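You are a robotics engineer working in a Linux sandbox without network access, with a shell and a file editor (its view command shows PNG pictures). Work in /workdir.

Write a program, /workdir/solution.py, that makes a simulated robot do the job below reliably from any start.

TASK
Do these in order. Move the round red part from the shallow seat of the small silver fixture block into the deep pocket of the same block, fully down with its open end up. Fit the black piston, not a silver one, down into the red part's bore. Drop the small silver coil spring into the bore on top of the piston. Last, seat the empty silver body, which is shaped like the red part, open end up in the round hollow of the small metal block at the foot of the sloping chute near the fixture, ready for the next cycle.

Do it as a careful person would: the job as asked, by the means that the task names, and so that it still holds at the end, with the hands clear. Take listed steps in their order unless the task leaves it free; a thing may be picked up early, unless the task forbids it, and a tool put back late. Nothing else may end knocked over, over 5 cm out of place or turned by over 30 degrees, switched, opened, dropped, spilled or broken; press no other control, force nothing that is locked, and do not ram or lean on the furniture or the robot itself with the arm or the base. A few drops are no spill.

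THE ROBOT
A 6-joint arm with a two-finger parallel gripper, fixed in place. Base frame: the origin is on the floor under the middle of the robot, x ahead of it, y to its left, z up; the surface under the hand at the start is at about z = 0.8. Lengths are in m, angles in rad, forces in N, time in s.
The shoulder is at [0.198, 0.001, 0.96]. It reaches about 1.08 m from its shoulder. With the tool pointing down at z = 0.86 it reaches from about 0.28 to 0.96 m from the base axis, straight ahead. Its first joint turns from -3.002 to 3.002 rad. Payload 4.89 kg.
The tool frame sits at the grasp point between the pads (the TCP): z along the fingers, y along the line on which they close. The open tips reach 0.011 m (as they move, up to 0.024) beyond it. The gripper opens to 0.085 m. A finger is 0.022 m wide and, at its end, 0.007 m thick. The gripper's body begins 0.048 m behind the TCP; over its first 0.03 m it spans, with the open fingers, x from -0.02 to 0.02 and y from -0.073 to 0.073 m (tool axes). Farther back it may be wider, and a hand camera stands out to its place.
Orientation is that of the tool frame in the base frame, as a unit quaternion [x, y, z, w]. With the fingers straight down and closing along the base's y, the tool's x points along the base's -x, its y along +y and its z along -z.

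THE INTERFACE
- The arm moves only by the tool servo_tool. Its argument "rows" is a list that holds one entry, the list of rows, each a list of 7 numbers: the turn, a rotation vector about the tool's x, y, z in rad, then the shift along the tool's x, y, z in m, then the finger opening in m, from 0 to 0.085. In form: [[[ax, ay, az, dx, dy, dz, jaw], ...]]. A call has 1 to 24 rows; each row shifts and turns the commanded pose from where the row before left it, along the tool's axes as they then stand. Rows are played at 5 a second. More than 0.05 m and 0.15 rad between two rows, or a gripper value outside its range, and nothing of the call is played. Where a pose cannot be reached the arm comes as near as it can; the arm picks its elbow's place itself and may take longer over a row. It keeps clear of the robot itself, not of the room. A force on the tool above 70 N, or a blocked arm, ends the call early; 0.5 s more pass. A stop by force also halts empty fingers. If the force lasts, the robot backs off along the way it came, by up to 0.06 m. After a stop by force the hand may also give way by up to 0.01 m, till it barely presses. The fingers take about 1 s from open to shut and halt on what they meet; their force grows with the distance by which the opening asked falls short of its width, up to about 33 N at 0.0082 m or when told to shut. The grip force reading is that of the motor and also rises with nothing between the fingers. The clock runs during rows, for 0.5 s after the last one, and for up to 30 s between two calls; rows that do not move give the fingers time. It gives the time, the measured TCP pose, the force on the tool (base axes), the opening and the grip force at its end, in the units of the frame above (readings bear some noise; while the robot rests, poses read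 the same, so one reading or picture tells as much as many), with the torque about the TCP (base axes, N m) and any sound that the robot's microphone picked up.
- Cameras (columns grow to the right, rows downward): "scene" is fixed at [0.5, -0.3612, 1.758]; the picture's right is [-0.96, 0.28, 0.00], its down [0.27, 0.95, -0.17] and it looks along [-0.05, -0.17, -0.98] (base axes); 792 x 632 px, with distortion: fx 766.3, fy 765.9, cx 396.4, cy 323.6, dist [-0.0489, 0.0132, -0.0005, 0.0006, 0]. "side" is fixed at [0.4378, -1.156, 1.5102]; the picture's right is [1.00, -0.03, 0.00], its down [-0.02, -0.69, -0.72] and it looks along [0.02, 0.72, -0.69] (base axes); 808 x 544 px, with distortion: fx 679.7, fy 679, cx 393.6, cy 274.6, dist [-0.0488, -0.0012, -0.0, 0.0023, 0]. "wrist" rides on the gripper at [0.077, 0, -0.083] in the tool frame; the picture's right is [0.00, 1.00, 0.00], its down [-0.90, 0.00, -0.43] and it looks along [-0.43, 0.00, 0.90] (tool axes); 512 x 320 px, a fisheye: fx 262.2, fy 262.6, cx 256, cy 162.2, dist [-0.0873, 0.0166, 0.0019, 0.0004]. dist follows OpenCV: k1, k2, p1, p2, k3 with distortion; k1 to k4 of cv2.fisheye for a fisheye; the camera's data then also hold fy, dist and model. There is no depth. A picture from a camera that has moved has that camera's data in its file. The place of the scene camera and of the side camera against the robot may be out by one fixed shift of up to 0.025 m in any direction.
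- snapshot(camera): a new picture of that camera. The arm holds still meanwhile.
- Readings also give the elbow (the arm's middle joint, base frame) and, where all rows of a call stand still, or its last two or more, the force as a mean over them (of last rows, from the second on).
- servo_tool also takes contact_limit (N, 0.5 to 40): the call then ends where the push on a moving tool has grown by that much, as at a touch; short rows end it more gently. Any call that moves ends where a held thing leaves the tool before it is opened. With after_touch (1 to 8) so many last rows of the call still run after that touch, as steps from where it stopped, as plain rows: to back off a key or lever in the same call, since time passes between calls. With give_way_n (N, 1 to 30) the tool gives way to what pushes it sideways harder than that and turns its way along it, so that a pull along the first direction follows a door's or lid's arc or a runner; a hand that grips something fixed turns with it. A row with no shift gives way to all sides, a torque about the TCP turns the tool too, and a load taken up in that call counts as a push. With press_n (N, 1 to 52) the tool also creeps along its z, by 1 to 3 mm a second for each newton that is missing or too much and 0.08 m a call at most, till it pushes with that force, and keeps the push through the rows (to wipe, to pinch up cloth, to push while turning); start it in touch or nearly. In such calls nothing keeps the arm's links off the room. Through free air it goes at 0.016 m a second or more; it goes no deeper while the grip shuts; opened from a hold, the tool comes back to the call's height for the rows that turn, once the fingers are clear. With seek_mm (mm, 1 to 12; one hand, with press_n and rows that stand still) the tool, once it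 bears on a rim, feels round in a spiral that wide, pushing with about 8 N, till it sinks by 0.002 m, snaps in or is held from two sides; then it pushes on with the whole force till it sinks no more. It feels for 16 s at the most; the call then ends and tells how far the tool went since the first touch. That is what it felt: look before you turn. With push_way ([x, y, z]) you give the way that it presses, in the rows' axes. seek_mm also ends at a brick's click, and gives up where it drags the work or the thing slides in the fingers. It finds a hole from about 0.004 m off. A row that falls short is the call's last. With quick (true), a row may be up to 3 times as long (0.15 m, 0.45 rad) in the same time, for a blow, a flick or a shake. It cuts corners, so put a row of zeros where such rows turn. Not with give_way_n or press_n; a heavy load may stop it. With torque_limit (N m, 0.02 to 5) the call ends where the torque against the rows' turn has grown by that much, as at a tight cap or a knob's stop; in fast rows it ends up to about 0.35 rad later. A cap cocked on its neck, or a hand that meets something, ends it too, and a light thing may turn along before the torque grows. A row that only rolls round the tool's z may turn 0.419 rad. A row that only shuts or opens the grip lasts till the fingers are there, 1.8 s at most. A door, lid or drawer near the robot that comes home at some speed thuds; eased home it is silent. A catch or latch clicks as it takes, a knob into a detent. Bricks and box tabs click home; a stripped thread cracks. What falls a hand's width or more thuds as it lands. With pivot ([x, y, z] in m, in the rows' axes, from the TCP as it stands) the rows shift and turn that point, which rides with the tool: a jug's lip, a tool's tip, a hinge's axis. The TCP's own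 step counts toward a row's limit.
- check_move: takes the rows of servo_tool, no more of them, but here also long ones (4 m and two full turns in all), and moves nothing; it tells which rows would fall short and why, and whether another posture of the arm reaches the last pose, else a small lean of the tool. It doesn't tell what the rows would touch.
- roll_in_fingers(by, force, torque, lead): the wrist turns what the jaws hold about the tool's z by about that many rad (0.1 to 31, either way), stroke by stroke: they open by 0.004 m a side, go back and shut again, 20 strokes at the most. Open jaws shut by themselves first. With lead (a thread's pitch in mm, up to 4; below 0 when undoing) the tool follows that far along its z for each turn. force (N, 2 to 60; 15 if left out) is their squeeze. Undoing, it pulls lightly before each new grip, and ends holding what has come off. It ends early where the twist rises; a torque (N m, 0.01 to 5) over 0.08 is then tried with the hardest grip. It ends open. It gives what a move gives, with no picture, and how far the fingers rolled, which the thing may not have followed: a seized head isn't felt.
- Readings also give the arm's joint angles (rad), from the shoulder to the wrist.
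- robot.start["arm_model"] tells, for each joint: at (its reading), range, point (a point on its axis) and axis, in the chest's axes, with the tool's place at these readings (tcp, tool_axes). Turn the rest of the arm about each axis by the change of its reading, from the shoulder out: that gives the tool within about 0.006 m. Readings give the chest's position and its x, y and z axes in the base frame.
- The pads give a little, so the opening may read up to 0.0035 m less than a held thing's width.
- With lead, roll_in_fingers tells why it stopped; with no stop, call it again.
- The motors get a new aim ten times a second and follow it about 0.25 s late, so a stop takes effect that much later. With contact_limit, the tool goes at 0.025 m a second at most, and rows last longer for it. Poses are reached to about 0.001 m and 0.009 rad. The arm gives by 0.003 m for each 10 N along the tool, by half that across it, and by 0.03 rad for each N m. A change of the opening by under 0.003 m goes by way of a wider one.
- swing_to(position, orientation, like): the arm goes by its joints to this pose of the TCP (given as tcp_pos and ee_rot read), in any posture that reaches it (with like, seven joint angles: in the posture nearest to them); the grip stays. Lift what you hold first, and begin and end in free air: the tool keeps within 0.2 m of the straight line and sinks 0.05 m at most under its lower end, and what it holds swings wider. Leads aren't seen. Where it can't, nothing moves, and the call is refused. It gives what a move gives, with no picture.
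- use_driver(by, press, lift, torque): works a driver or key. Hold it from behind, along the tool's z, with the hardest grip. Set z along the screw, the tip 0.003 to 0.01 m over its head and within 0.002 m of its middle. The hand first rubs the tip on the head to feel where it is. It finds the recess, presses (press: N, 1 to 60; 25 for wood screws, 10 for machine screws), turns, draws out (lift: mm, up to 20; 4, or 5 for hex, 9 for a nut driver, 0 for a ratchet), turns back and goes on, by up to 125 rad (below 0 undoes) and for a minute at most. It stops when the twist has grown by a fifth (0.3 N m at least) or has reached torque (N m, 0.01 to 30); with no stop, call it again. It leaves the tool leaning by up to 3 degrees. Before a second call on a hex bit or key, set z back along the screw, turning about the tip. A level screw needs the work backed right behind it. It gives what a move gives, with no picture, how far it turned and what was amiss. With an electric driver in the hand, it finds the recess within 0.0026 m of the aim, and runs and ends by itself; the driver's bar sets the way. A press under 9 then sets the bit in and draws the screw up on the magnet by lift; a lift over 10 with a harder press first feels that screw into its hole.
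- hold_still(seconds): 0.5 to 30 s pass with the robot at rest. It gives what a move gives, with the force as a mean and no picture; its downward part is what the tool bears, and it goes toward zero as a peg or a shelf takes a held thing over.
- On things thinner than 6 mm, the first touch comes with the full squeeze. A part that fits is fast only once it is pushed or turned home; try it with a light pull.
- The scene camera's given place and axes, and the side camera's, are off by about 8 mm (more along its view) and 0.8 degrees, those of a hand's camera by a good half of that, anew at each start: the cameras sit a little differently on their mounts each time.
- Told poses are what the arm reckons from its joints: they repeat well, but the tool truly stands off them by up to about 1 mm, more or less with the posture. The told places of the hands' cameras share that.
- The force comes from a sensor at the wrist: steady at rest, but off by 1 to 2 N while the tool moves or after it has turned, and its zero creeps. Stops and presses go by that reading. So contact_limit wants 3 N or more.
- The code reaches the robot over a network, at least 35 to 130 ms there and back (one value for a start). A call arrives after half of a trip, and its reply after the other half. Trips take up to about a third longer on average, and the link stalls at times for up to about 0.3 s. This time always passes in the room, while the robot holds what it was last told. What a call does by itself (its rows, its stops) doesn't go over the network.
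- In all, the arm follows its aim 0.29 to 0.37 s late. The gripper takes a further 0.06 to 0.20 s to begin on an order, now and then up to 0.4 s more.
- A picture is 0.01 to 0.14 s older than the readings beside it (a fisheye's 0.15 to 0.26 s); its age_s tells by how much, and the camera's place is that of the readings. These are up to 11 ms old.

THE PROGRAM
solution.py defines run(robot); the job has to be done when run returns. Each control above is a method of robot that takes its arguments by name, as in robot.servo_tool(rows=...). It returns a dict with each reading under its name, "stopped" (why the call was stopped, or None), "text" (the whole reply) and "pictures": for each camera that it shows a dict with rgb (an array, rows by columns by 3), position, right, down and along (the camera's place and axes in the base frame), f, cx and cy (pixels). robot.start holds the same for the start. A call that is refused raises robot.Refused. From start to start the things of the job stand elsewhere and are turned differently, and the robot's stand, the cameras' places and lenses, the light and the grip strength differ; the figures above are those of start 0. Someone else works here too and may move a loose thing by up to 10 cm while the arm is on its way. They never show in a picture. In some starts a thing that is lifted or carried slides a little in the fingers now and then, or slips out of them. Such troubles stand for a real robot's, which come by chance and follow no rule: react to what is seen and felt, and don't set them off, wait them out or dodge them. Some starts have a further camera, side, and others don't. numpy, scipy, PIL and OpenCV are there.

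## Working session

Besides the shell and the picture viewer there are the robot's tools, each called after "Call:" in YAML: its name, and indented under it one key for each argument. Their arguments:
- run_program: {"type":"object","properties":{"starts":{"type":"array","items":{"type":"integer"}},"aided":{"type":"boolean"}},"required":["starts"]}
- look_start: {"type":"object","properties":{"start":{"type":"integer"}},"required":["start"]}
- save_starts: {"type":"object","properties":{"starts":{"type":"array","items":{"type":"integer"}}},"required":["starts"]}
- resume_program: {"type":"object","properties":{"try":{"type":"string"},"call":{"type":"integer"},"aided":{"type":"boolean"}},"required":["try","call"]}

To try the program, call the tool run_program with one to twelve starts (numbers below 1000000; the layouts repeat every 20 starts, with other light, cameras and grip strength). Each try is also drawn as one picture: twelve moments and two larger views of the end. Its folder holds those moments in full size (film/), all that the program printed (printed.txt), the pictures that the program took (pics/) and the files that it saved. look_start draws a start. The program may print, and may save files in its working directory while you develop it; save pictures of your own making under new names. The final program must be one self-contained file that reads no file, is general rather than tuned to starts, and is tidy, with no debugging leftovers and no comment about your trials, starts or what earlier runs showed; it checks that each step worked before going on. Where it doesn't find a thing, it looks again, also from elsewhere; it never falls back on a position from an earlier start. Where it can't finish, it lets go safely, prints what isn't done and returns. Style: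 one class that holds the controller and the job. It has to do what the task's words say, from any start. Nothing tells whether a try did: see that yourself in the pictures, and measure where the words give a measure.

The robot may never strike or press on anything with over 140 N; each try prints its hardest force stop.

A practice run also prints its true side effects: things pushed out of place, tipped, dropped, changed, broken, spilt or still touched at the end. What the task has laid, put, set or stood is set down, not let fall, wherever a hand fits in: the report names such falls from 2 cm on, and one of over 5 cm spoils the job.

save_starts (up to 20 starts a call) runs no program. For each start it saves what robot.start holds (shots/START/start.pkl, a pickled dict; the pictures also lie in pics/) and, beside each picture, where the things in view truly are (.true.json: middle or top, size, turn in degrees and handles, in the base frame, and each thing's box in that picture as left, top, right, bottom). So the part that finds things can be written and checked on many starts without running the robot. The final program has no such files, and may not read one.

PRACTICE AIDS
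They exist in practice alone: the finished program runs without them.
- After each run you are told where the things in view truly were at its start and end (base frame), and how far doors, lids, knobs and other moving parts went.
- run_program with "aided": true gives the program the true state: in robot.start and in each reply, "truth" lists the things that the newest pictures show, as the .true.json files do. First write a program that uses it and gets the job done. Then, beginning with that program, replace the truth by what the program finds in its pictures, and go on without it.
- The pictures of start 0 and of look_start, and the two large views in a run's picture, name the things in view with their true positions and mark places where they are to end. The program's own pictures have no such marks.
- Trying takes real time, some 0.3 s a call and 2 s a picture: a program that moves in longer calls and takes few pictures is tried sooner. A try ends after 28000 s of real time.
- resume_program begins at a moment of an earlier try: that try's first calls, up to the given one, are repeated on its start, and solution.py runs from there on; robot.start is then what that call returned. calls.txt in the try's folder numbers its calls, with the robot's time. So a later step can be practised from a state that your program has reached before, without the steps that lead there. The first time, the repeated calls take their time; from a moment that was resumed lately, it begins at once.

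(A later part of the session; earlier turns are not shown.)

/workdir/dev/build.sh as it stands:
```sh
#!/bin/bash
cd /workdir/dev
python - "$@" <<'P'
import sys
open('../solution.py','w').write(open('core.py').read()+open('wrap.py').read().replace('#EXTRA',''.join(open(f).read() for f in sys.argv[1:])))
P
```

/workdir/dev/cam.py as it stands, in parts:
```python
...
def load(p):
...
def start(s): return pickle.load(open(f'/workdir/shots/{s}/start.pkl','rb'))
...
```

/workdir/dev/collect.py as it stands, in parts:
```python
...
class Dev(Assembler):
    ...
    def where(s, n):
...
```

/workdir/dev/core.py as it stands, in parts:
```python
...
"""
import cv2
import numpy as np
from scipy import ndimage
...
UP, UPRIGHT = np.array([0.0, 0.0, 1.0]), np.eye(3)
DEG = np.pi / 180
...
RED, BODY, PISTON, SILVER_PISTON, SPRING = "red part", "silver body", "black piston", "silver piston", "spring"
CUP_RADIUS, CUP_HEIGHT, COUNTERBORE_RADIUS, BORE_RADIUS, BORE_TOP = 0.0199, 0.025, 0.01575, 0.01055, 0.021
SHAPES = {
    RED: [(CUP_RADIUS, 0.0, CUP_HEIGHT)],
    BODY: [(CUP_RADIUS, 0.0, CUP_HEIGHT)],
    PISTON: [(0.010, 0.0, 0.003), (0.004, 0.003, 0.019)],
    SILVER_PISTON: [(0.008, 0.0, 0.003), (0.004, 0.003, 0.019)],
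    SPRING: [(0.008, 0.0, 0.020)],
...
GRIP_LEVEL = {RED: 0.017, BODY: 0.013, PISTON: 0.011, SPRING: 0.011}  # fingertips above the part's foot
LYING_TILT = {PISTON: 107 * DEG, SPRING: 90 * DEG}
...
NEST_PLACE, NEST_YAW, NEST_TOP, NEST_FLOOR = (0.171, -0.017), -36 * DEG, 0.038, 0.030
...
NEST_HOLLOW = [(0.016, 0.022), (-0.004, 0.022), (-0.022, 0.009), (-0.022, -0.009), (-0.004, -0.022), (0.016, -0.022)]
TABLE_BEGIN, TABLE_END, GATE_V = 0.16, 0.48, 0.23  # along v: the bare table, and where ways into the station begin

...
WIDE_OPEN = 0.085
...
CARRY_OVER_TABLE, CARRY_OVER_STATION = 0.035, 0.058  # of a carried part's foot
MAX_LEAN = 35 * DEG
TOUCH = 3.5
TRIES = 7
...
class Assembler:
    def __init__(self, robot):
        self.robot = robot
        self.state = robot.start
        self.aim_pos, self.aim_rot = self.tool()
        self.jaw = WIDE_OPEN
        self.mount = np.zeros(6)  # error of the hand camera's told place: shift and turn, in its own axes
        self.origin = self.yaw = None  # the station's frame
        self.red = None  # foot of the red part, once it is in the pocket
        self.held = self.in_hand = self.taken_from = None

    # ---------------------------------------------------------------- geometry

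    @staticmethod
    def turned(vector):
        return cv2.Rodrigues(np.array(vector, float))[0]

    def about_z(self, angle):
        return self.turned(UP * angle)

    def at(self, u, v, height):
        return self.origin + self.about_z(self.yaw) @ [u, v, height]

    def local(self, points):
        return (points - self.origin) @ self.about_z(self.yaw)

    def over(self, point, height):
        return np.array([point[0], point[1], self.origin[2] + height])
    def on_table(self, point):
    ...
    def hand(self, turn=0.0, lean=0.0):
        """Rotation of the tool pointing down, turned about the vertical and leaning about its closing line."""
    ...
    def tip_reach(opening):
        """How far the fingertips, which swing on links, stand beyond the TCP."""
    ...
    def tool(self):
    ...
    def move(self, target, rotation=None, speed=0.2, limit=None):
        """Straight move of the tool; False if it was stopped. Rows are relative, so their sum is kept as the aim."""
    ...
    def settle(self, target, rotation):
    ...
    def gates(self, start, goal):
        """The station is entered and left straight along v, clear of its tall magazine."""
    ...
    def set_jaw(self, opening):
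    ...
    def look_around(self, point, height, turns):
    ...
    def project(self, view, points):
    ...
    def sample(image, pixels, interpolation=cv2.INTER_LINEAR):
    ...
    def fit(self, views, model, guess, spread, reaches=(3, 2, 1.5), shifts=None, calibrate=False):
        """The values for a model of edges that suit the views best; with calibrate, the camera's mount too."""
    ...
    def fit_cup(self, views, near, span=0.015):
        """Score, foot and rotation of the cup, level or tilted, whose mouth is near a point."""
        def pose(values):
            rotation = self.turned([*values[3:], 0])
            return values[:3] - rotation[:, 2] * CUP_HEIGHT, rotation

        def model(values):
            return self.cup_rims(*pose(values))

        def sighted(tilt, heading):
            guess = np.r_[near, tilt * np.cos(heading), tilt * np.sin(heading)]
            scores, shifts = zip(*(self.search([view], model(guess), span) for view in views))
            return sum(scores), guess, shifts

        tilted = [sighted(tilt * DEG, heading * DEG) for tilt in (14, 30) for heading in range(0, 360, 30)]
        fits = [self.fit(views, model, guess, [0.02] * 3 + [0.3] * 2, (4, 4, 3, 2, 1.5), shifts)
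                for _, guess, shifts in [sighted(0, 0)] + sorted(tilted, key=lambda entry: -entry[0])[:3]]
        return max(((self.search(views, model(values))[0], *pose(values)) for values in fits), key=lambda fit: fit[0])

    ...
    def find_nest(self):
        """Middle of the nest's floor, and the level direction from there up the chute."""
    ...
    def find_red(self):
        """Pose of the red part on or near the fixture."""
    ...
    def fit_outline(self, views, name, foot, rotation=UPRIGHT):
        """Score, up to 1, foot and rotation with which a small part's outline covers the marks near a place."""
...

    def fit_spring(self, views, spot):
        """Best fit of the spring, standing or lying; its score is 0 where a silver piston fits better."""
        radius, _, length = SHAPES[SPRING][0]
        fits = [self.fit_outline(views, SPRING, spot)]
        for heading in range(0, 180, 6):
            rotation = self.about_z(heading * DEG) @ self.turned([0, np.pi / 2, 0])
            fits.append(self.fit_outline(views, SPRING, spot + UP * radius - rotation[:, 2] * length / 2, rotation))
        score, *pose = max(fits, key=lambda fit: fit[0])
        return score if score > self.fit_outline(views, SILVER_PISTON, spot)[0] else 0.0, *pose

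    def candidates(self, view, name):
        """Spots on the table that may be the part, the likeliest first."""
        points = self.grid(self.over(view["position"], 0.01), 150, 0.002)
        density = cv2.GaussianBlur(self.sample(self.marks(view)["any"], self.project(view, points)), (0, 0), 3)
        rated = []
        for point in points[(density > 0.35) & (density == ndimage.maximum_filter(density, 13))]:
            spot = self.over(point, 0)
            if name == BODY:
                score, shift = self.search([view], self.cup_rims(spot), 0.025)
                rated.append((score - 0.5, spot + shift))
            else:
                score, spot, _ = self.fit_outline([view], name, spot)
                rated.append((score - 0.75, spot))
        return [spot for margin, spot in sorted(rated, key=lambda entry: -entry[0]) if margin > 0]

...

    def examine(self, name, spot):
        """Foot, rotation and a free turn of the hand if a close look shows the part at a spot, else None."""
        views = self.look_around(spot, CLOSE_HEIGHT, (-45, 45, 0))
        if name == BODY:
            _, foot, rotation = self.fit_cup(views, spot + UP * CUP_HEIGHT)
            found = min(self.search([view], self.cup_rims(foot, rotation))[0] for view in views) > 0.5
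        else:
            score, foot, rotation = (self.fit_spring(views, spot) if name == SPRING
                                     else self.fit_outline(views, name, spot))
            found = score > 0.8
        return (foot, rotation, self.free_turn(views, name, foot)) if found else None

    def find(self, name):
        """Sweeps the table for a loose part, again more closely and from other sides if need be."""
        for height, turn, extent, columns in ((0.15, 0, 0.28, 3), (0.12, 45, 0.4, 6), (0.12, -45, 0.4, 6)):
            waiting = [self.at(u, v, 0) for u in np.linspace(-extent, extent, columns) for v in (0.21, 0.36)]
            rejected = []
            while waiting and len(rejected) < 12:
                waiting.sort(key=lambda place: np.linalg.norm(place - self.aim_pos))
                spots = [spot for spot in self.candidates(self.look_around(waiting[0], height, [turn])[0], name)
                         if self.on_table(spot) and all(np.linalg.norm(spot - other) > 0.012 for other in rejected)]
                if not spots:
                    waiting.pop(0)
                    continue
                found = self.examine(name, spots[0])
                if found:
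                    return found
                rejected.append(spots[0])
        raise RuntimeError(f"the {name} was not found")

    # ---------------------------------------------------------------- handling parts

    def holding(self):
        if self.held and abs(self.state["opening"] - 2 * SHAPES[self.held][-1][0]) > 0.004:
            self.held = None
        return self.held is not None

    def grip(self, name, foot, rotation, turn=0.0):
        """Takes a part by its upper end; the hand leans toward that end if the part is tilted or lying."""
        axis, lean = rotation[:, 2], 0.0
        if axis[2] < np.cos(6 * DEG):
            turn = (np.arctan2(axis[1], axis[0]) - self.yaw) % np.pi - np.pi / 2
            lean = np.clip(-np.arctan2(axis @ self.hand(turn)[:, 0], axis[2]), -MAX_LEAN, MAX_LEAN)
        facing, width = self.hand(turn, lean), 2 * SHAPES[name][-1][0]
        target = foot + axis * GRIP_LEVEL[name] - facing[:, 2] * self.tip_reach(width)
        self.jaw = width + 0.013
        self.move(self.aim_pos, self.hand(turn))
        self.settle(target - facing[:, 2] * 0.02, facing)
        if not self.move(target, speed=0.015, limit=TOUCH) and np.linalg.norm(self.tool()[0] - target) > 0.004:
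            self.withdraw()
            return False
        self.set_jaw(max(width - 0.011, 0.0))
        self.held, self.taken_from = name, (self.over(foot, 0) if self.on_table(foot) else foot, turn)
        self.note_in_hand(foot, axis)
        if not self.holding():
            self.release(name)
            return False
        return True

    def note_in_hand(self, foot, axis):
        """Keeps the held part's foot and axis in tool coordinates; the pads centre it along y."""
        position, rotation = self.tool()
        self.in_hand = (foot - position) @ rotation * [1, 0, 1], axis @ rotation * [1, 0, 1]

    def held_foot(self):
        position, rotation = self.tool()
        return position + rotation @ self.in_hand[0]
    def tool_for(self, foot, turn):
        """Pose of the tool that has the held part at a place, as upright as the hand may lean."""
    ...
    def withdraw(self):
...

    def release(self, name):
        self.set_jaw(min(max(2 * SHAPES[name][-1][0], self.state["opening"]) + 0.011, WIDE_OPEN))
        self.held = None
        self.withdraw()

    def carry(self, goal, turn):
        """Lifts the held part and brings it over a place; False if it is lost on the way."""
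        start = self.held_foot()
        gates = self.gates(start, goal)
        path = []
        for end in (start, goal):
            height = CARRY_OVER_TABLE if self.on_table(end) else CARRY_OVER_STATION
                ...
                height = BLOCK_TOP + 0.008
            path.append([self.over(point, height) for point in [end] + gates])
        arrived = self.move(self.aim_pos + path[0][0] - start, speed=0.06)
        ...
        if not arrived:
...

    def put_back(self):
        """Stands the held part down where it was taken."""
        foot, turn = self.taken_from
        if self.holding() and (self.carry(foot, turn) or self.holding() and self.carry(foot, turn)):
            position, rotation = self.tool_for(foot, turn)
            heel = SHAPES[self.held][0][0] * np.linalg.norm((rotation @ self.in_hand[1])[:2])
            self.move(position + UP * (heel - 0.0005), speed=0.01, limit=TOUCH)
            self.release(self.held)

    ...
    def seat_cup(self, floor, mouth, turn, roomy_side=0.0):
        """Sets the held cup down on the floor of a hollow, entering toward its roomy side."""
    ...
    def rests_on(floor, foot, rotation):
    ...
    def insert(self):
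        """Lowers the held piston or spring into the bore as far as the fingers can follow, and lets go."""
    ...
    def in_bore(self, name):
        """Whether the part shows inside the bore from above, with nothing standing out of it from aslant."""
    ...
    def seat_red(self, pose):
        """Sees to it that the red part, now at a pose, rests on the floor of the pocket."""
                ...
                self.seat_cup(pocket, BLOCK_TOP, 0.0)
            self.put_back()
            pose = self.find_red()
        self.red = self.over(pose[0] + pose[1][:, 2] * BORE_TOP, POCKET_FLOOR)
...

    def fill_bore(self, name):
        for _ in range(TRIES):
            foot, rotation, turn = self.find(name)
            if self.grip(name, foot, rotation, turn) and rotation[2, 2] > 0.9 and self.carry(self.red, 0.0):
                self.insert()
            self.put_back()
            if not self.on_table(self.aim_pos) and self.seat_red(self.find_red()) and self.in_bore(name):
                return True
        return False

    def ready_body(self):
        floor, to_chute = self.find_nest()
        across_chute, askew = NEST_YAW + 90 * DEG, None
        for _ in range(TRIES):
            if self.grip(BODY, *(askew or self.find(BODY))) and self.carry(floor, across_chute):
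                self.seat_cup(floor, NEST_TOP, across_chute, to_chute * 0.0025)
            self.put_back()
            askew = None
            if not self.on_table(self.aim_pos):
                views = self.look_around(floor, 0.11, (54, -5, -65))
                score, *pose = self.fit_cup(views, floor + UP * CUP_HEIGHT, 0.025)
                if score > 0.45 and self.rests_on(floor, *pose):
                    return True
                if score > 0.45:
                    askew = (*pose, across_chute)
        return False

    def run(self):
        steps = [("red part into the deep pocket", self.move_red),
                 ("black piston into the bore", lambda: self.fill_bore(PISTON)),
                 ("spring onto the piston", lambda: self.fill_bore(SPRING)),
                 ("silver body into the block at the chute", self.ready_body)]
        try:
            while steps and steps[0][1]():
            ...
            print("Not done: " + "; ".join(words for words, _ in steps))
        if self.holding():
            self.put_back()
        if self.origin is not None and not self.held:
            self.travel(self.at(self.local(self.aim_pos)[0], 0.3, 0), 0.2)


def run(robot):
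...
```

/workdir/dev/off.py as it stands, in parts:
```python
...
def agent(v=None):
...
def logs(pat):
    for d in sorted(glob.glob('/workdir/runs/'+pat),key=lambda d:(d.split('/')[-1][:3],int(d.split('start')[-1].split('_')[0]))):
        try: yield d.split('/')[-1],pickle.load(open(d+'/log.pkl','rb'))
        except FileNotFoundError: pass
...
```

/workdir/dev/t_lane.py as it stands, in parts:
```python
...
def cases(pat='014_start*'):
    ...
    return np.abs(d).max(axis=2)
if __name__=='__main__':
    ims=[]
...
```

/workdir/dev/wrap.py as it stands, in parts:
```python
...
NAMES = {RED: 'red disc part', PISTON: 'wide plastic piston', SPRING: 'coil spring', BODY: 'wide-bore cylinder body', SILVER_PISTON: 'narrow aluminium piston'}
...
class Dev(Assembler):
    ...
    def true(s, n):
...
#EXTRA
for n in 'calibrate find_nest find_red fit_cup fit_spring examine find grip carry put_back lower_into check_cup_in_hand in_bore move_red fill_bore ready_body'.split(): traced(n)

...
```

View /workdir/dev/a.png

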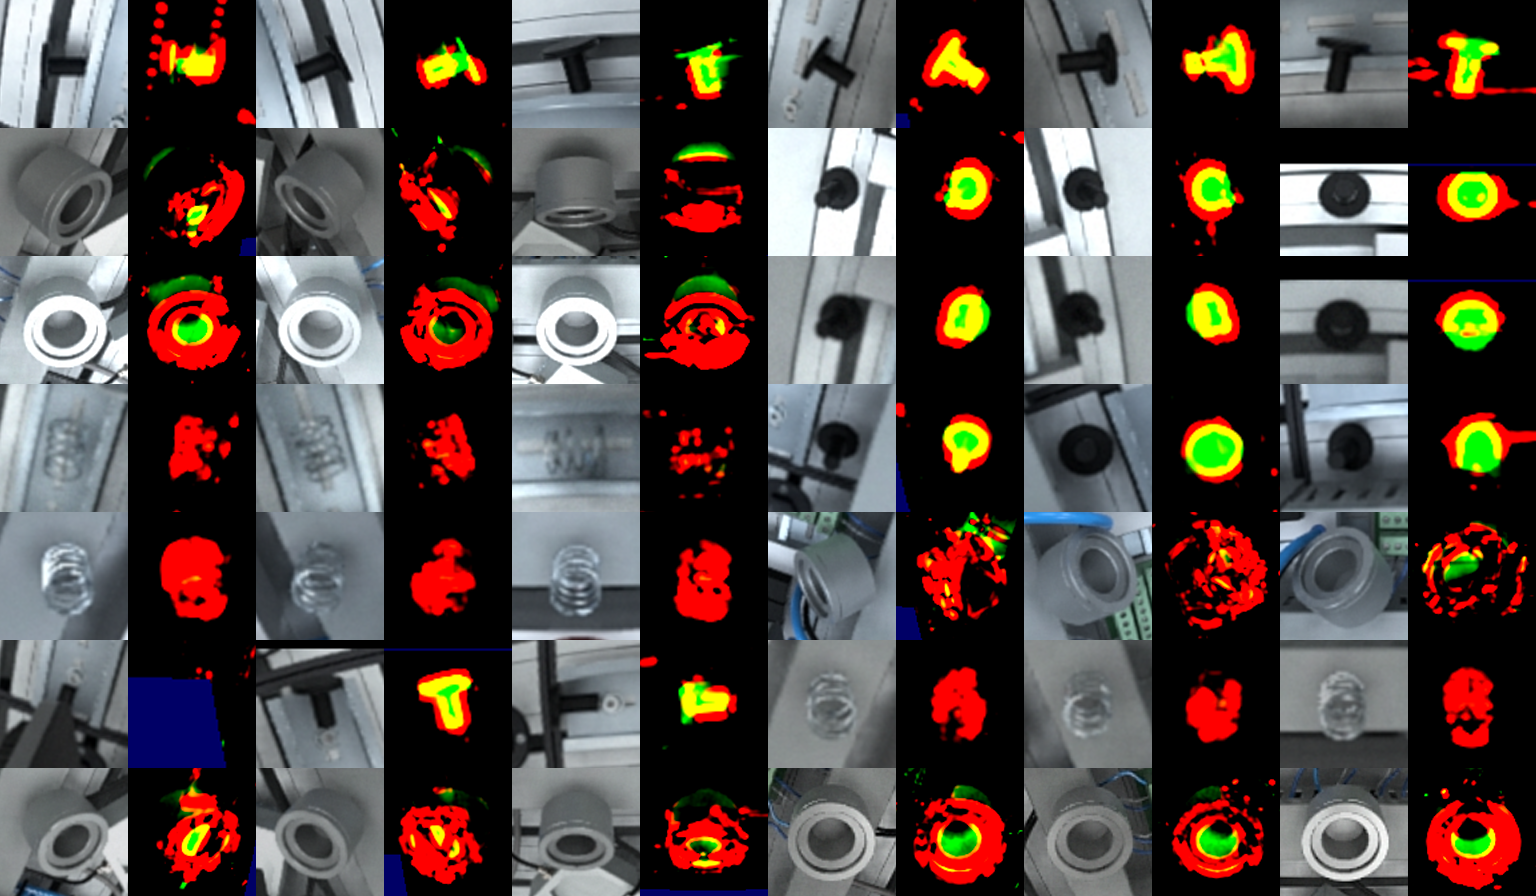

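```bash
cd /workdir && python - <<'P'
s=open('dev/core.py').read()
def rep(a,b,n=1):
    global s
    assert s.count(a)==n,(s.count(a),a)
    s=s.replace(a,b)
def between(a,b,new):
    global s
    i=s.index(a); j=s.index(b,i); s=s[:i]+new+s[j:]
rep('''    @staticmethod
    def grid(''','''    @staticmethod
    def heel(name, axis):
        """How far a part with this axis reaches below its foot."""
        return max(radius * np.hypot(*axis[:2]) - end * axis[2] for radius, *ends in SHAPES[name] for end in ends)

    @staticmethod
    def grid(''')
rep('for tilt in (14, 30) for','for tilt in (14, 30, 46) for')
between('    def fit_spring(','    def candidates(','''    def fit_resting(self, views, name, spot, step=10):
        """Best fit of the piston or spring, standing or lying; the spring scores 0 where a silver piston fits better."""
        fits = [self.fit_outline(views, name, spot)]
        for heading in range(0, 180 if name == SPRING else 360, step):
            rotation = self.about_z(heading * DEG) @ self.turned([0, LYING_TILT[name], 0])
            axis = rotation[:, 2]
            foot = spot + np.r_[-axis[:2] * SHAPES[name][-1][2] / 2, self.heel(name, axis)]
            fits.append(self.fit_outline(views, name, foot, rotation))
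        score, *pose = max(fits, key=lambda fit: fit[0])
        mistaken = name == SPRING and score < self.fit_outline(views, SILVER_PISTON, spot)[0]
        return 0.0 if mistaken else score, *pose

''')
rep('''                score, spot, _ = self.fit_outline([view], name, spot)
                rated.append((score - 0.75, spot))
''','''                score, foot, rotation = self.fit_resting([view], name, spot, step=30)
                rated.append((score - 0.75, self.over(foot + rotation[:, 2] * SHAPES[name][-1][2] / 2, 0)))
''')
rep('''            score, foot, rotation = (self.fit_spring(views, spot) if name == SPRING
                                     else self.fit_outline(views, name, spot))
            found = score > 0.8
''','''            score, foot, rotation = self.fit_resting(views, name, spot)
            found = score > max(0.8, self.fit_outline(views, SILVER_PISTON, spot)[0] if name == SPRING else 0)
''')
rep('''        """Best fit of the piston or spring, standing or lying; the spring scores 0 where a silver piston fits better."""
''','''        """Best fit of the piston's or spring's outline, standing or lying on a spot."""
''')
rep('''        score, *pose = max(fits, key=lambda fit: fit[0])
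        mistaken = name == SPRING and score < self.fit_outline(views, SILVER_PISTON, spot)[0]
        return 0.0 if mistaken else score, *pose
''','''        return max(fits, key=lambda fit: fit[0])
''')
rep('''    # ---------------------------------------------------------------- handling parts
''','''    def survey(self, goal):
        """Views of the way through the station to a goal."""
        return self.look_around(self.at(self.local(goal)[0], 0.06, 0), 0.12, (-85, 85, 0))

    def find_fallen(self, name, goal, before):
        """Foot and rotation of a part that has turned up in the station since an earlier survey, else None."""
        views = self.survey(goal)
        points = np.vstack([self.grid(self.at(self.local(goal)[0], 0.06, height), 60, 0.002)
                            for height in np.arange(0.006, 0.062, 0.002)])
        covers, seen = [], []
        for view, earlier in zip(views, before):
            marks, pixels = self.marks(view, earlier), self.project(view, points)
            covers.append(self.sample(cv2.GaussianBlur(marks["any"], (0, 0), 14 if name == BODY else 7), pixels))
            seen.append(self.sample(marks["seen"], pixels) > 0.5)
        cover = np.prod(np.where(seen, covers, 1), axis=0) ** (1 / np.maximum(np.sum(seen, axis=0), 1))
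        cover *= (np.sum(seen, axis=0) > 1) & (self.local(points)[..., 1] < TABLE_BEGIN + 0.015)
        best = np.unravel_index(cover.argmax(), cover.shape)
        if cover[best] < 0.3:
            return None
        views = [view for view, sees in zip(views, seen) if sees[best]]
        fits = ([self.fit_cup(views, points[best])] if name == BODY else
                [self.fit_resting(views, name, points[best] - UP * depth) for depth in np.arange(0.002, 0.017, 0.002)])
        score, *pose = max(fits, key=lambda fit: fit[0])
        self.dbg = cover[best], self.local(points[best]) * 1e3, len(views), score
        return pose if score > 0.3 else None

    # ---------------------------------------------------------------- handling parts
''')
open('dev/core.py','w').write(s)
P
cd dev && cat > t_lane3.py <<'P'
from t_lane import *
import time
np.set_printoptions(precision=1,suppress=True)
for d,name,B,A,c,t in cases(*sys.argv[1:]):
    a=agent(A[0]); a.survey=lambda g:A; a.dbg=None
    t0=time.time(); r=a.find_fallen(name,A[0]['tool'][0],B)
    s=''
    if r:
        f,R=r; s='err %s tilt %.0f'%((a.local(f+R[:,2]*core.SHAPES[name][-1][2]/2)-a.local(c))*1e3,np.degrees(np.arccos(min(1,R[2,2]))))
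    print(d[4:],name,a.local(c)*1e3,t['tilt'],'|',a.dbg and '%.2f %s %d %.2f'%a.dbg,s,'%.1fs'%(time.time()-t0))
P
python t_lane3.py
```

```text
start4 black piston [  4.2 153.8   4.7] 107 | 0.71 [  5.3 151.9   6. ] 3 0.83 err [ 0.3 -1.   1. ] tilt 107 4.0s
start4 spring [ -3.7 226.6   6.7] 90 | None  0.2s
start4 silver body [163.9 182.2  10.7] 180 | 0.52 [163.3 174.5  28. ] 2 0.33 err [-0.5  0.7  0.4] tilt 13 1.7s
start5 black piston [ 15.  110.8  11.1] 85 | 0.80 [ 14.6 115.1  14. ] 3 0.88 err [-1.6 -0.8  0.6] tilt 107 3.7s
start5 spring [ 15.9 201.    7.1] 90 | None  0.2s
start5 silver body [188.4  44.   45.1] 38 | 0.54 [188.   37.4  56. ] 3 0.69 err [-0.8  0.3  1.6] tilt 38 2.3s
start6 black piston [ 47.8 176.9   8.6] 0 | 0.86 [ 49.1 174.6   6. ] 3 0.95 err [0.2 0.2 0.9] tilt 0 3.8s
start6 silver body [171.7  56.1  46.6] 0 | 0.73 [173.9  54.3  60. ] 3 0.85 err [-0.   0.6  1.1] tilt 1 2.0s
start7 black piston [ 44.9 168.4   9.3] 0 | 0.87 [ 43.6 168.9   6. ] 3 0.96 err [-0.7 -0.2 -1.8] tilt 0 4.0s
start7 spring [ 24.2 125.3   9.3] 90 | 0.56 [ 21.9 125.2  12. ] 3 0.71 err [-0.4 -0.5 -1.3] tilt 0 2.0s
start7 silver body [182.3 232.8  12.3] 180 | None  0.2s
start8 black piston [-20.2  96.4   8.8] 0 | 0.88 [-18.6  95.5   6. ] 3 0.98 err [ 0.3 -1.4  0.7] tilt 0 4.0s
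start8 spring [47.6 59.5 44.8] 0 | 0.85 [48.2 57.2 46. ] 3 0.90 err [-0.3 -1.7 -0.8] tilt 0 2.1s
start8 silver body [153.7 101.7  40.8] 49 | 0.55 [148.8 111.   38. ] 3 0.61 err [-0.2 -0.8  0.6] tilt 49 2.4s
start9 black piston [-30.1 126.6   8. ] 107 | 0.79 [-32.3 127.4   6. ] 2 0.95 err [ 0.   0.8 -2.3] tilt 107 2.9s
start9 spring [47.3 65.5 45. ] 0 | 0.75 [48.3 67.1 46. ] 3 0.84 err [-0.5 -0.6 -1. ] tilt 0 2.1s
start9 silver body [165.5  41.5  45. ] 19 | 0.68 [166.8  38.8  50. ] 3 0.85 err [ 0.1 -0.  -0. ] tilt 19 2.2s
start10 black piston [ 52.4 193.3   8.5] 0 | 0.43 [ 52.2 174.5  24. ] 2 0.84 err [-0.8 -4.7  9. ] tilt 0 2.9s
start10 silver body [174.8 212.3  11.5] 0 | 0.34 [172.6 174.6  52. ] 2 0.58 err [-4.4 -7.2  8.4] tilt 6 1.9s
start13 black piston [ 44.1 182.4   9.4] 0 | 0.79 [ 44.9 174.6  14. ] 3 0.93 err [-0.3 -0.4  0.1] tilt 0 4.0s
start13 silver body [174.7  72.5  47.4] 0 | 0.74 [176.2  68.5  60. ] 3 0.84 err [ 0.1  0.3 -0.2] tilt 2 2.3s
```

```bash
cd /workdir && python - <<'P'
s=open('dev/core.py').read()
def rep(a,b,n=1):
    global s
    assert s.count(a)==n,(s.count(a),a)
    s=s.replace(a,b)
def between(a,b,new):
    global s
    i=s.index(a); j=s.index(b,i); s=s[:i]+new+s[j:]
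rep('import cv2\n','import itertools\n\nimport cv2\n')
rep('''        self.held = self.in_hand = self.taken_from = None
''','''        self.held = self.held_width = self.in_hand = None
        self.homes = {}  # for each part, the place and turn of the hand at which to put it back
        self.lane = self.lane_views = None  # the way through the station, and how it looked without a part on it
        self.spare_turns = itertools.cycle(np.array([0, 90, 45, -45]) * DEG)
''')
between('    def find(self, name):','    # ---------------------------------------------------------------- handling parts','''    def sweep(self, name, height, turn, extent, columns):
        """Goes over the table and examines what may be the part, until it is."""
        waiting = [self.at(u, v, 0) for u in np.linspace(-extent, extent, columns) for v in (0.21, 0.36)]
        rejected = []
        while waiting and len(rejected) < 12:
            waiting.sort(key=lambda place: np.linalg.norm(place - self.aim_pos))
            spots = [spot for spot in self.candidates(self.look_around(waiting[0], height, [turn])[0], name)
                     if self.on_table(spot) and all(np.linalg.norm(spot - other) > 0.012 for other in rejected)]
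            if not spots:
                waiting.pop(0)
                continue
            found = self.examine(name, spots[0])
            if found:
                return found
            rejected.append(spots[0])
        return None

    def look_along_lane(self):
        return self.look_around(self.lane, 0.12, (-85, 85, 0))

    def survey_lane(self, goal):
        self.lane = self.at(self.local(goal)[0], 0.06, 0)
        self.lane_views = self.look_along_lane()

    def find_fallen(self, name):
        """Foot, rotation and a turn to try for a part that has turned up in the lane since its survey, else None."""
        views = self.look_along_lane()
        points = np.vstack([self.grid(self.lane + UP * height, 60, 0.002) for height in np.arange(0.006, 0.062, 0.002)])
        covers, seen = [], []
        for view, earlier in zip(views, self.lane_views):
            marks, pixels = self.marks(view, earlier), self.project(view, points)
            covers.append(self.sample(cv2.GaussianBlur(marks["any"], (0, 0), 14 if name == BODY else 7), pixels))
            seen.append(self.sample(marks["seen"], pixels) > 0.5)
        count = np.sum(seen, axis=0)
        cover = np.prod(np.where(seen, covers, 1), axis=0) ** (1 / np.maximum(count, 1)) * (count > 1)
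        best = np.unravel_index(cover.argmax(), cover.shape)
        if cover[best] < 0.3:
            return None
        views = [view for view, sees in zip(views, seen) if sees[best]]
        fits = ([self.fit_cup(views, points[best])] if name == BODY else
                [self.fit_resting(views, name, points[best] - UP * depth) for depth in np.arange(0.002, 0.017, 0.002)])
        score, *pose = max(fits, key=lambda fit: fit[0])
        return (*pose, next(self.spare_turns)) if score > 0.45 else None

    def find(self, name):
        """Looks for a loose part on the table, then in the station, then more closely and from other sides."""
        found = (self.sweep(name, 0.15, 0, 0.28, 3) or self.find_fallen(name)
                 or self.sweep(name, 0.12, 45, 0.4, 6) or self.sweep(name, 0.12, -45, 0.4, 6))
        if not found:
            raise RuntimeError(f"the {name} was not found")
        return found

''')
between('    def holding(self):','    def note_in_hand(','''    def holding(self):
        if self.held and abs(self.state["opening"] - self.held_width) > 0.004:
            self.held = None
        return self.held is not None

    def grip(self, name, foot, rotation, turn=0.0):
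        """Takes a part, the hand leaning toward its upper end if it is tilted; a lying piston is taken by its disc."""
        axis, lean = rotation[:, 2], 0.0
        if axis[2] < np.cos(6 * DEG):
            turn = (np.arctan2(axis[1], axis[0]) - self.yaw) % np.pi - np.pi / 2
            lean = np.clip(-np.arctan2(axis @ self.hand(turn)[:, 0], axis[2]), -MAX_LEAN, MAX_LEAN)
        facing, by_disc = self.hand(turn, lean), name == PISTON and axis[2] < 0
        tips = foot + (facing[:, 2] * 0.003 if by_disc else axis * GRIP_LEVEL[name])
        self.held_width = 2 * SHAPES[name][0 if by_disc else -1][0]
        target = tips - facing[:, 2] * self.tip_reach(self.held_width)
        approach = 0.02 if self.on_table(foot) else max(0.02, (STATION_HEIGHT - self.local(tips)[2]) / np.cos(lean))
        self.jaw = self.held_width + 0.013
        self.move(self.aim_pos, self.hand(turn))
        self.settle(target - facing[:, 2] * approach, facing)
        if not self.move(target, speed=0.015, limit=TOUCH) and np.linalg.norm(self.tool()[0] - target) > 0.004:
            self.withdraw()
            return False
        self.set_jaw(max(self.held_width - 0.011, 0.0))
        self.held = name
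        self.note_in_hand(foot, axis)
        if self.local(foot)[1] > TABLE_BEGIN + CUP_RADIUS:
            self.homes[name] = self.over(foot, 0), turn
        self.homes.setdefault(name, (foot, turn))
        if not self.holding():
            self.release()
            return False
        return True

''')
rep('''    def release(self, name):
        self.set_jaw(min(max(2 * SHAPES[name][-1][0], self.state["opening"]) + 0.011, WIDE_OPEN))''','''    def release(self):
        self.set_jaw(min(max(self.held_width, self.state["opening"]) + 0.011, WIDE_OPEN))''')
rep('self.release(self.held)','self.release()',2)
rep('self.release(name)','self.release()')
rep('''        """Stands the held part down where it was taken."""
        foot, turn = self.taken_from
        if self.holding() and (self.carry(foot, turn) or self.holding() and self.carry(foot, turn)):
            position, rotation = self.tool_for(foot, turn)
            heel = SHAPES[self.held][0][0] * np.linalg.norm((rotation @ self.in_hand[1])[:2])
''','''        """Stands the held part, if there is one, down where it came from."""
        if not self.holding():
            return
        foot, turn = self.homes[self.held]
        if self.carry(foot, turn) or self.holding() and self.carry(foot, turn):
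            position, rotation = self.tool_for(foot, turn)
            heel = self.heel(self.held, rotation @ self.in_hand[1])
''')
rep('''            path.append([self.over(point, height) for point in [end] + gates])''','''            path.append([self.over(point, height + heel) for point in [end] + gates])''')
rep('''        gates = self.gates(start, goal)
        path = []''','''        gates, heel = self.gates(start, goal), self.heel(self.held, self.aim_rot @ self.in_hand[1])
        path = []''')
rep('''TABLE_BEGIN, TABLE_END, GATE_V''','''STATION_HEIGHT = 0.063  # clears all that stands between the table, the fixture and the nest
TABLE_BEGIN, TABLE_END, GATE_V''')
between('    def fill_bore(self, name):','    def run(self):','''    def fill_bore(self, name):
        self.survey_lane(self.red)
        for _ in range(TRIES):
            foot, rotation, turn = self.find(name)
            standing = self.on_table(foot) and rotation[2, 2] > 0.9  # else it is first stood on the table
            if self.grip(name, foot, rotation, turn) and standing and self.carry(self.red, 0.0):
                self.insert()
            self.put_back()
            if not self.on_table(self.aim_pos) and self.seat_red(self.find_red()) and self.in_bore(name):
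                return True
        return False

    def ready_body(self):
        floor, to_chute = self.find_nest()
        self.survey_lane(floor)
        across_chute, askew = NEST_YAW + 90 * DEG, None
        for _ in range(TRIES):
            foot, rotation, turn = askew or self.find(BODY)
            standing = rotation[2, 2] > np.cos(MAX_LEAN)
            if self.grip(BODY, foot, rotation, turn) and standing and self.carry(floor, across_chute):
                self.seat_cup(floor, NEST_TOP, across_chute, to_chute * 0.0025)
            self.put_back()
            askew = None
            if not self.on_table(self.aim_pos):
                views = self.look_around(floor, 0.11, (54, -5, -65))
                score, *pose = self.fit_cup(views, floor + UP * CUP_HEIGHT, 0.025)
                if score > 0.45 and self.rests_on(floor, *pose):
                    return True
                if score > 0.45:
                    askew = (*pose, across_chute)
        return False

''')
rep('''        if self.holding():
            self.put_back()
        if self.origin''','''        self.put_back()
        if self.origin''')
open('dev/core.py','w').write(s)
P
awk 'length>120' dev/core.py; grep -n "taken_from\|fit_spring\|dbg" dev/core.py
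sed -i 's/fit_cup fit_spring examine find grip/fit_cup examine find_fallen find grip/' dev/wrap.py
cd dev && cat > t_reg.py <<'P'
# old against new finder on logged table views
from off import *
import core_v3 as old, copy
from multiprocessing import Pool
cv2.setNumThreads(1)
def job(d):
    L=pickle.load(open(d+'/log.pkl','rb')); out=[]
    def ag(m,v):
        a=m.Assembler(types.SimpleNamespace(start=start(0))); a.mount=v['mount'].copy(); a.origin=v['origin']; a.yaw=v['yaw']; return a
    i=0; n=0
    while i<len(L):
        v=L[i]; tag=v['tag'].split('/')[-1]
        if ':' in tag and tag.split(':')[1] in(core.PISTON,core.SPRING):
            kind,name=tag.split(':')
            if kind=='find':
                A,B=ag(old,v).candidates(dict(v),name),ag(core,v).candidates(dict(v),name); n+=1
                if len(A)!=len(B) or (A and np.linalg.norm(A[0]-B[0])>.006): out.append((d[-12:],i,'cand',name,[(ag(old,v).local(x)*1e3).round()[:2] for x in A],[(ag(old,v).local(x)*1e3).round()[:2] for x in B],(ag(old,v).local(np.array(v['truth'][NAMES['spring' if name==core.SPRING else 'piston']]['centre']))*1e3).round()))
            if kind=='examine':
                R=[]
                for m in(old,core):
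                    a=ag(m,v); a.look_around=lambda *x:[dict(w) for w in L[i:i+3]]; R.append(a.examine(name,a.over(L[i+2]['tool'][0],0)))
                A,B=R; n+=1
                if (A is None)!=(B is None) or (A and np.linalg.norm(A[0]-B[0])>.0005): out.append((d[-12:],i,'exam',name,A and (A[0],A[1][2,2]),B and (B[0],B[1][2,2])))
                i+=2
        i+=1
    return n,out
if __name__=='__main__':
    R=Pool(4).map(job,sorted(glob.glob('/workdir/runs/01[0-3]_*')))
    print(sum(r[0] for r in R))
    for r in R:
        for o in r[1]: print(str(o).replace('array',''))
P
time python t_reg.py
```

```text
273
('/010_start12', 16, 'cand', 'black piston', [], [([-43., 180.])], ([337., 248.,  10.]))
('/010_start12', 32, 'cand', 'spring', [([-43., 181.]), ([ 90., 216.])], [([ 93., 216.]), ([-43., 181.])], ([ 95., 218.,   9.]))
('/010_start12', 36, 'cand', 'spring', [([-43., 181.]), ([ 91., 217.])], [([ 93., 216.]), ([-43., 181.])], ([ 95., 218.,   9.]))
('/010_start12', 37, 'exam', 'spring', (([ 0.44353263, -0.47543545,  0.8073285 ]), np.float64(6.123233995736766e-17)), (([ 0.4427    , -0.47496025,  0.8073285 ]), np.float64(6.123233995736766e-17)))
('/010_start14', 36, 'exam', 'spring', (([ 0.25355478, -0.71664528,  0.8077285 ]), np.float64(6.123233995736766e-17)), (([ 0.2534   , -0.7156   ,  0.8077285]), np.float64(6.123233995736766e-17)))
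('s/010_start2', 16, 'cand', 'black piston', [([213., 233.])], [([213., 233.]), ([-44., 181.])], ([214., 234.,   8.]))
('s/010_start2', 30, 'cand', 'spring', [([139., 402.])], [([139., 402.]), ([-287.,  337.])], ([140., 401.,   5.]))
('s/010_start3', 16, 'cand', 'black piston', [], [([-43., 181.])], ([-256.,  335.,    9.]))
('011_start100', 12, 'cand', 'black piston', [], [([-43., 180.])], ([265., 270.,   9.]))
('011_start101', 12, 'cand', 'black piston', [([ 20., 289.])], [([ 20., 289.]), ([-43., 180.])], ([ 19., 289.,   9.]))
('011_start101', 29, 'cand', 'black piston', [], [([-42., 180.])], ([45., 20., 41.]))
('011_start101', 41, 'cand', 'black piston', [], [([-44., 180.])], ([45., 20., 41.]))
('011_start103', 12, 'cand', 'black piston', [], [([-43., 180.])], ([-255.,  335.,    9.]))
('011_start103', 23, 'cand', 'spring', [([ 45., 291.]), ([ 14., 340.])], [([ 15., 339.]), ([ 45., 291.])], ([ 15., 341.,   6.]))
('011_start104', 19, 'cand', 'spring', [([-42., 181.]), ([ 14., 288.])], [([-42., 181.]), ([ 14., 288.]), ([-226.,  272.])], ([-58., 357.,   7.]))
('011_start104', 23, 'cand', 'spring', [([ 13., 288.]), ([-43., 179.])], [([ 13., 288.]), ([-43., 179.]), ([-225.,  272.])], ([-58., 357.,   7.]))
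('011_start104', 27, 'cand', 'spring', [([-58., 357.]), ([ 14., 292.])], [([-58., 357.]), ([ 14., 292.]), ([-231.,  297.])], ([-58., 357.,   7.]))
('011_start105', 12, 'cand', 'black piston', [], [([-44., 180.])], ([211., 338.,   9.]))
('011_start107', 12, 'cand', 'black piston', [], [([-44., 181.])], ([280., 396.,   9.]))
('011_start108', 12, 'cand', 'black piston', [([-153.,  266.])], [([-153.,  266.]), ([-215.,  194.])], ([-153.,  267.,    9.]))
('011_start110', 31, 'cand', 'spring', [([-362.,  200.]), ([-58., 181.])], [([-53., 178.]), ([-363.,  199.])], ([-364.,  199.,    5.]))
('011_start113', 12, 'cand', 'black piston', [([146., 223.])], [([146., 223.]), ([-44., 180.])], ([146., 223.,   9.]))
('011_start113', 23, 'cand', 'spring', [([-39., 394.])], [([-39., 394.]), ([125., 293.])], ([-38., 394.,   6.]))
('013_start114', 12, 'cand', 'black piston', [], [([-44., 180.])], ([-212.,  333.,    9.]))
('013_start115', 12, 'cand', 'black piston', [([ 40., 224.])], [([ 40., 224.]), ([-44., 181.])], ([ 40., 225.,   9.]))
('013_start117', 12, 'cand', 'black piston', [], [([124., 341.]), ([-139.,  191.]), ([-139.,  192.])], ([130., 346.,   9.]))
('013_start118', 30, 'cand', 'spring', [([-44., 179.]), ([203., 208.])], [([206., 207.]), ([-44., 179.])], ([ 69., 363.,   7.]))
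('013_start119', 12, 'cand', 'black piston', [], [([-45., 180.])], ([-11., 434.,   9.]))
('013_start119', 13, 'cand', 'black piston', [([-11., 435.])], [([-11., 435.]), ([-262.,  313.])], ([-11., 434.,   9.]))
('013_start124', 12, 'cand', 'black piston', [], [([-44., 181.])], ([-259.,  382.,    9.]))
real	2m26.677s
user	4m28.589s
sys	0m11.856s
```

```bash
cd /workdir && python - <<'P'
s=open('dev/core.py').read()
def rep(a,b,n=1):
    global s
    assert s.count(a)==n,(s.count(a),a)
    s=s.replace(a,b)
rep('''                score, foot, rotation = self.fit_resting([view], name, spot, step=30)
''','''                fit = self.fit_resting if name in self.homes else self.fit_outline  # once lifted, it may have toppled
                score, foot, rotation = fit([view], name, spot)
''')
rep('name, spot, step=10):','name, spot):')
rep('else 360, step):','else 360, 10):')
open('dev/core.py','w').write(s)
P
cd dev && cat > t_reg2.py <<'P'
from off import *
from multiprocessing import Pool
cv2.setNumThreads(1)
def job(d):
    L=pickle.load(open(d+'/log.pkl','rb')); out=[]; i=0
    while i<len(L):
        v=L[i]; tag=v['tag'].split('/')[-1]
        if tag.startswith('examine'):
            a=agent(v); spot=a.over(L[i+2]['tool'][0],0); T=L[i+2]['truth']
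            near=[k for k,n in NAMES.items() if n in T and np.linalg.norm((T[n]['centre']-spot)[:2])<.02]
            s,f,R=a.fit_resting(L[i:i+3],core.PISTON,spot)
            out.append((','.join(near),round(s,2),R[2,2]>.9)); i+=2
        i+=1
    return out
if __name__=='__main__':
    R=sum(Pool(2).map(job,sorted(glob.glob('/workdir/runs/01[13]_*'))),[])
    for k in sorted({r[0] for r in R}):
        S=sorted(r[1] for r in R if r[0]==k); print(k or 'none',len(S),S[:3],S[-4:],'upright',sum(r[2] for r in R if r[0]==k))
P
python t_reg2.py
cat > x5.py <<'P'
once = set()
def carry(self, goal, turn):
    name = self.held
    if name == RED or name in once or self.on_table(goal): return Assembler.carry(self, goal, turn)
    rng = np.random.default_rng(int(abs(self.mount[0]) * 1e7) + len(name))
    u = self.local(goal)[0]
    if not Assembler.carry(self, self.at(u, .159, 0), turn): return False
    once.add(name)
    k = rng.integers(1, 7); v0 = rng.uniform(.15, .174)
    self.move(*self.tool_for(self.at(u, v0 + .024, CARRY_OVER_STATION), turn))
    step = (self.about_z(self.yaw) @ [0, -.024, 0]) @ self.aim_rot
    w = self.held_width
    self.set_jaw(w - .002)
    self.state = self.robot.servo_tool(rows=[[[0, 0, 0, *step, w - .002 if i <= k else w + .004] for i in range(8)]])
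    self.aim_pos, self.aim_rot = self.tool(); self.held = None; self.set_jaw(w + .02)
    print('>> drop', name, k, round(v0, 3), self.true(name))
    return False
Dev.carry = carry
P
./build.sh x5.py
```

```text
none 20 [0.0, 0.0, 0.0] [0.64, 0.65, 0.65, 0.65] upright 8
body 29 [0.6, 0.6, 0.62] [0.7, 0.71, 0.71, 0.72] upright 0
other 10 [0.0, 0.0, 0.0] [0.04, 0.05, 0.06, 0.07] upright 3
piston 25 [0.96, 0.96, 0.96] [0.97, 0.97, 0.97, 0.97] upright 25
spring 27 [0.0, 0.0, 0.0] [0.03, 0.03, 0.04, 0.06] upright 6
```

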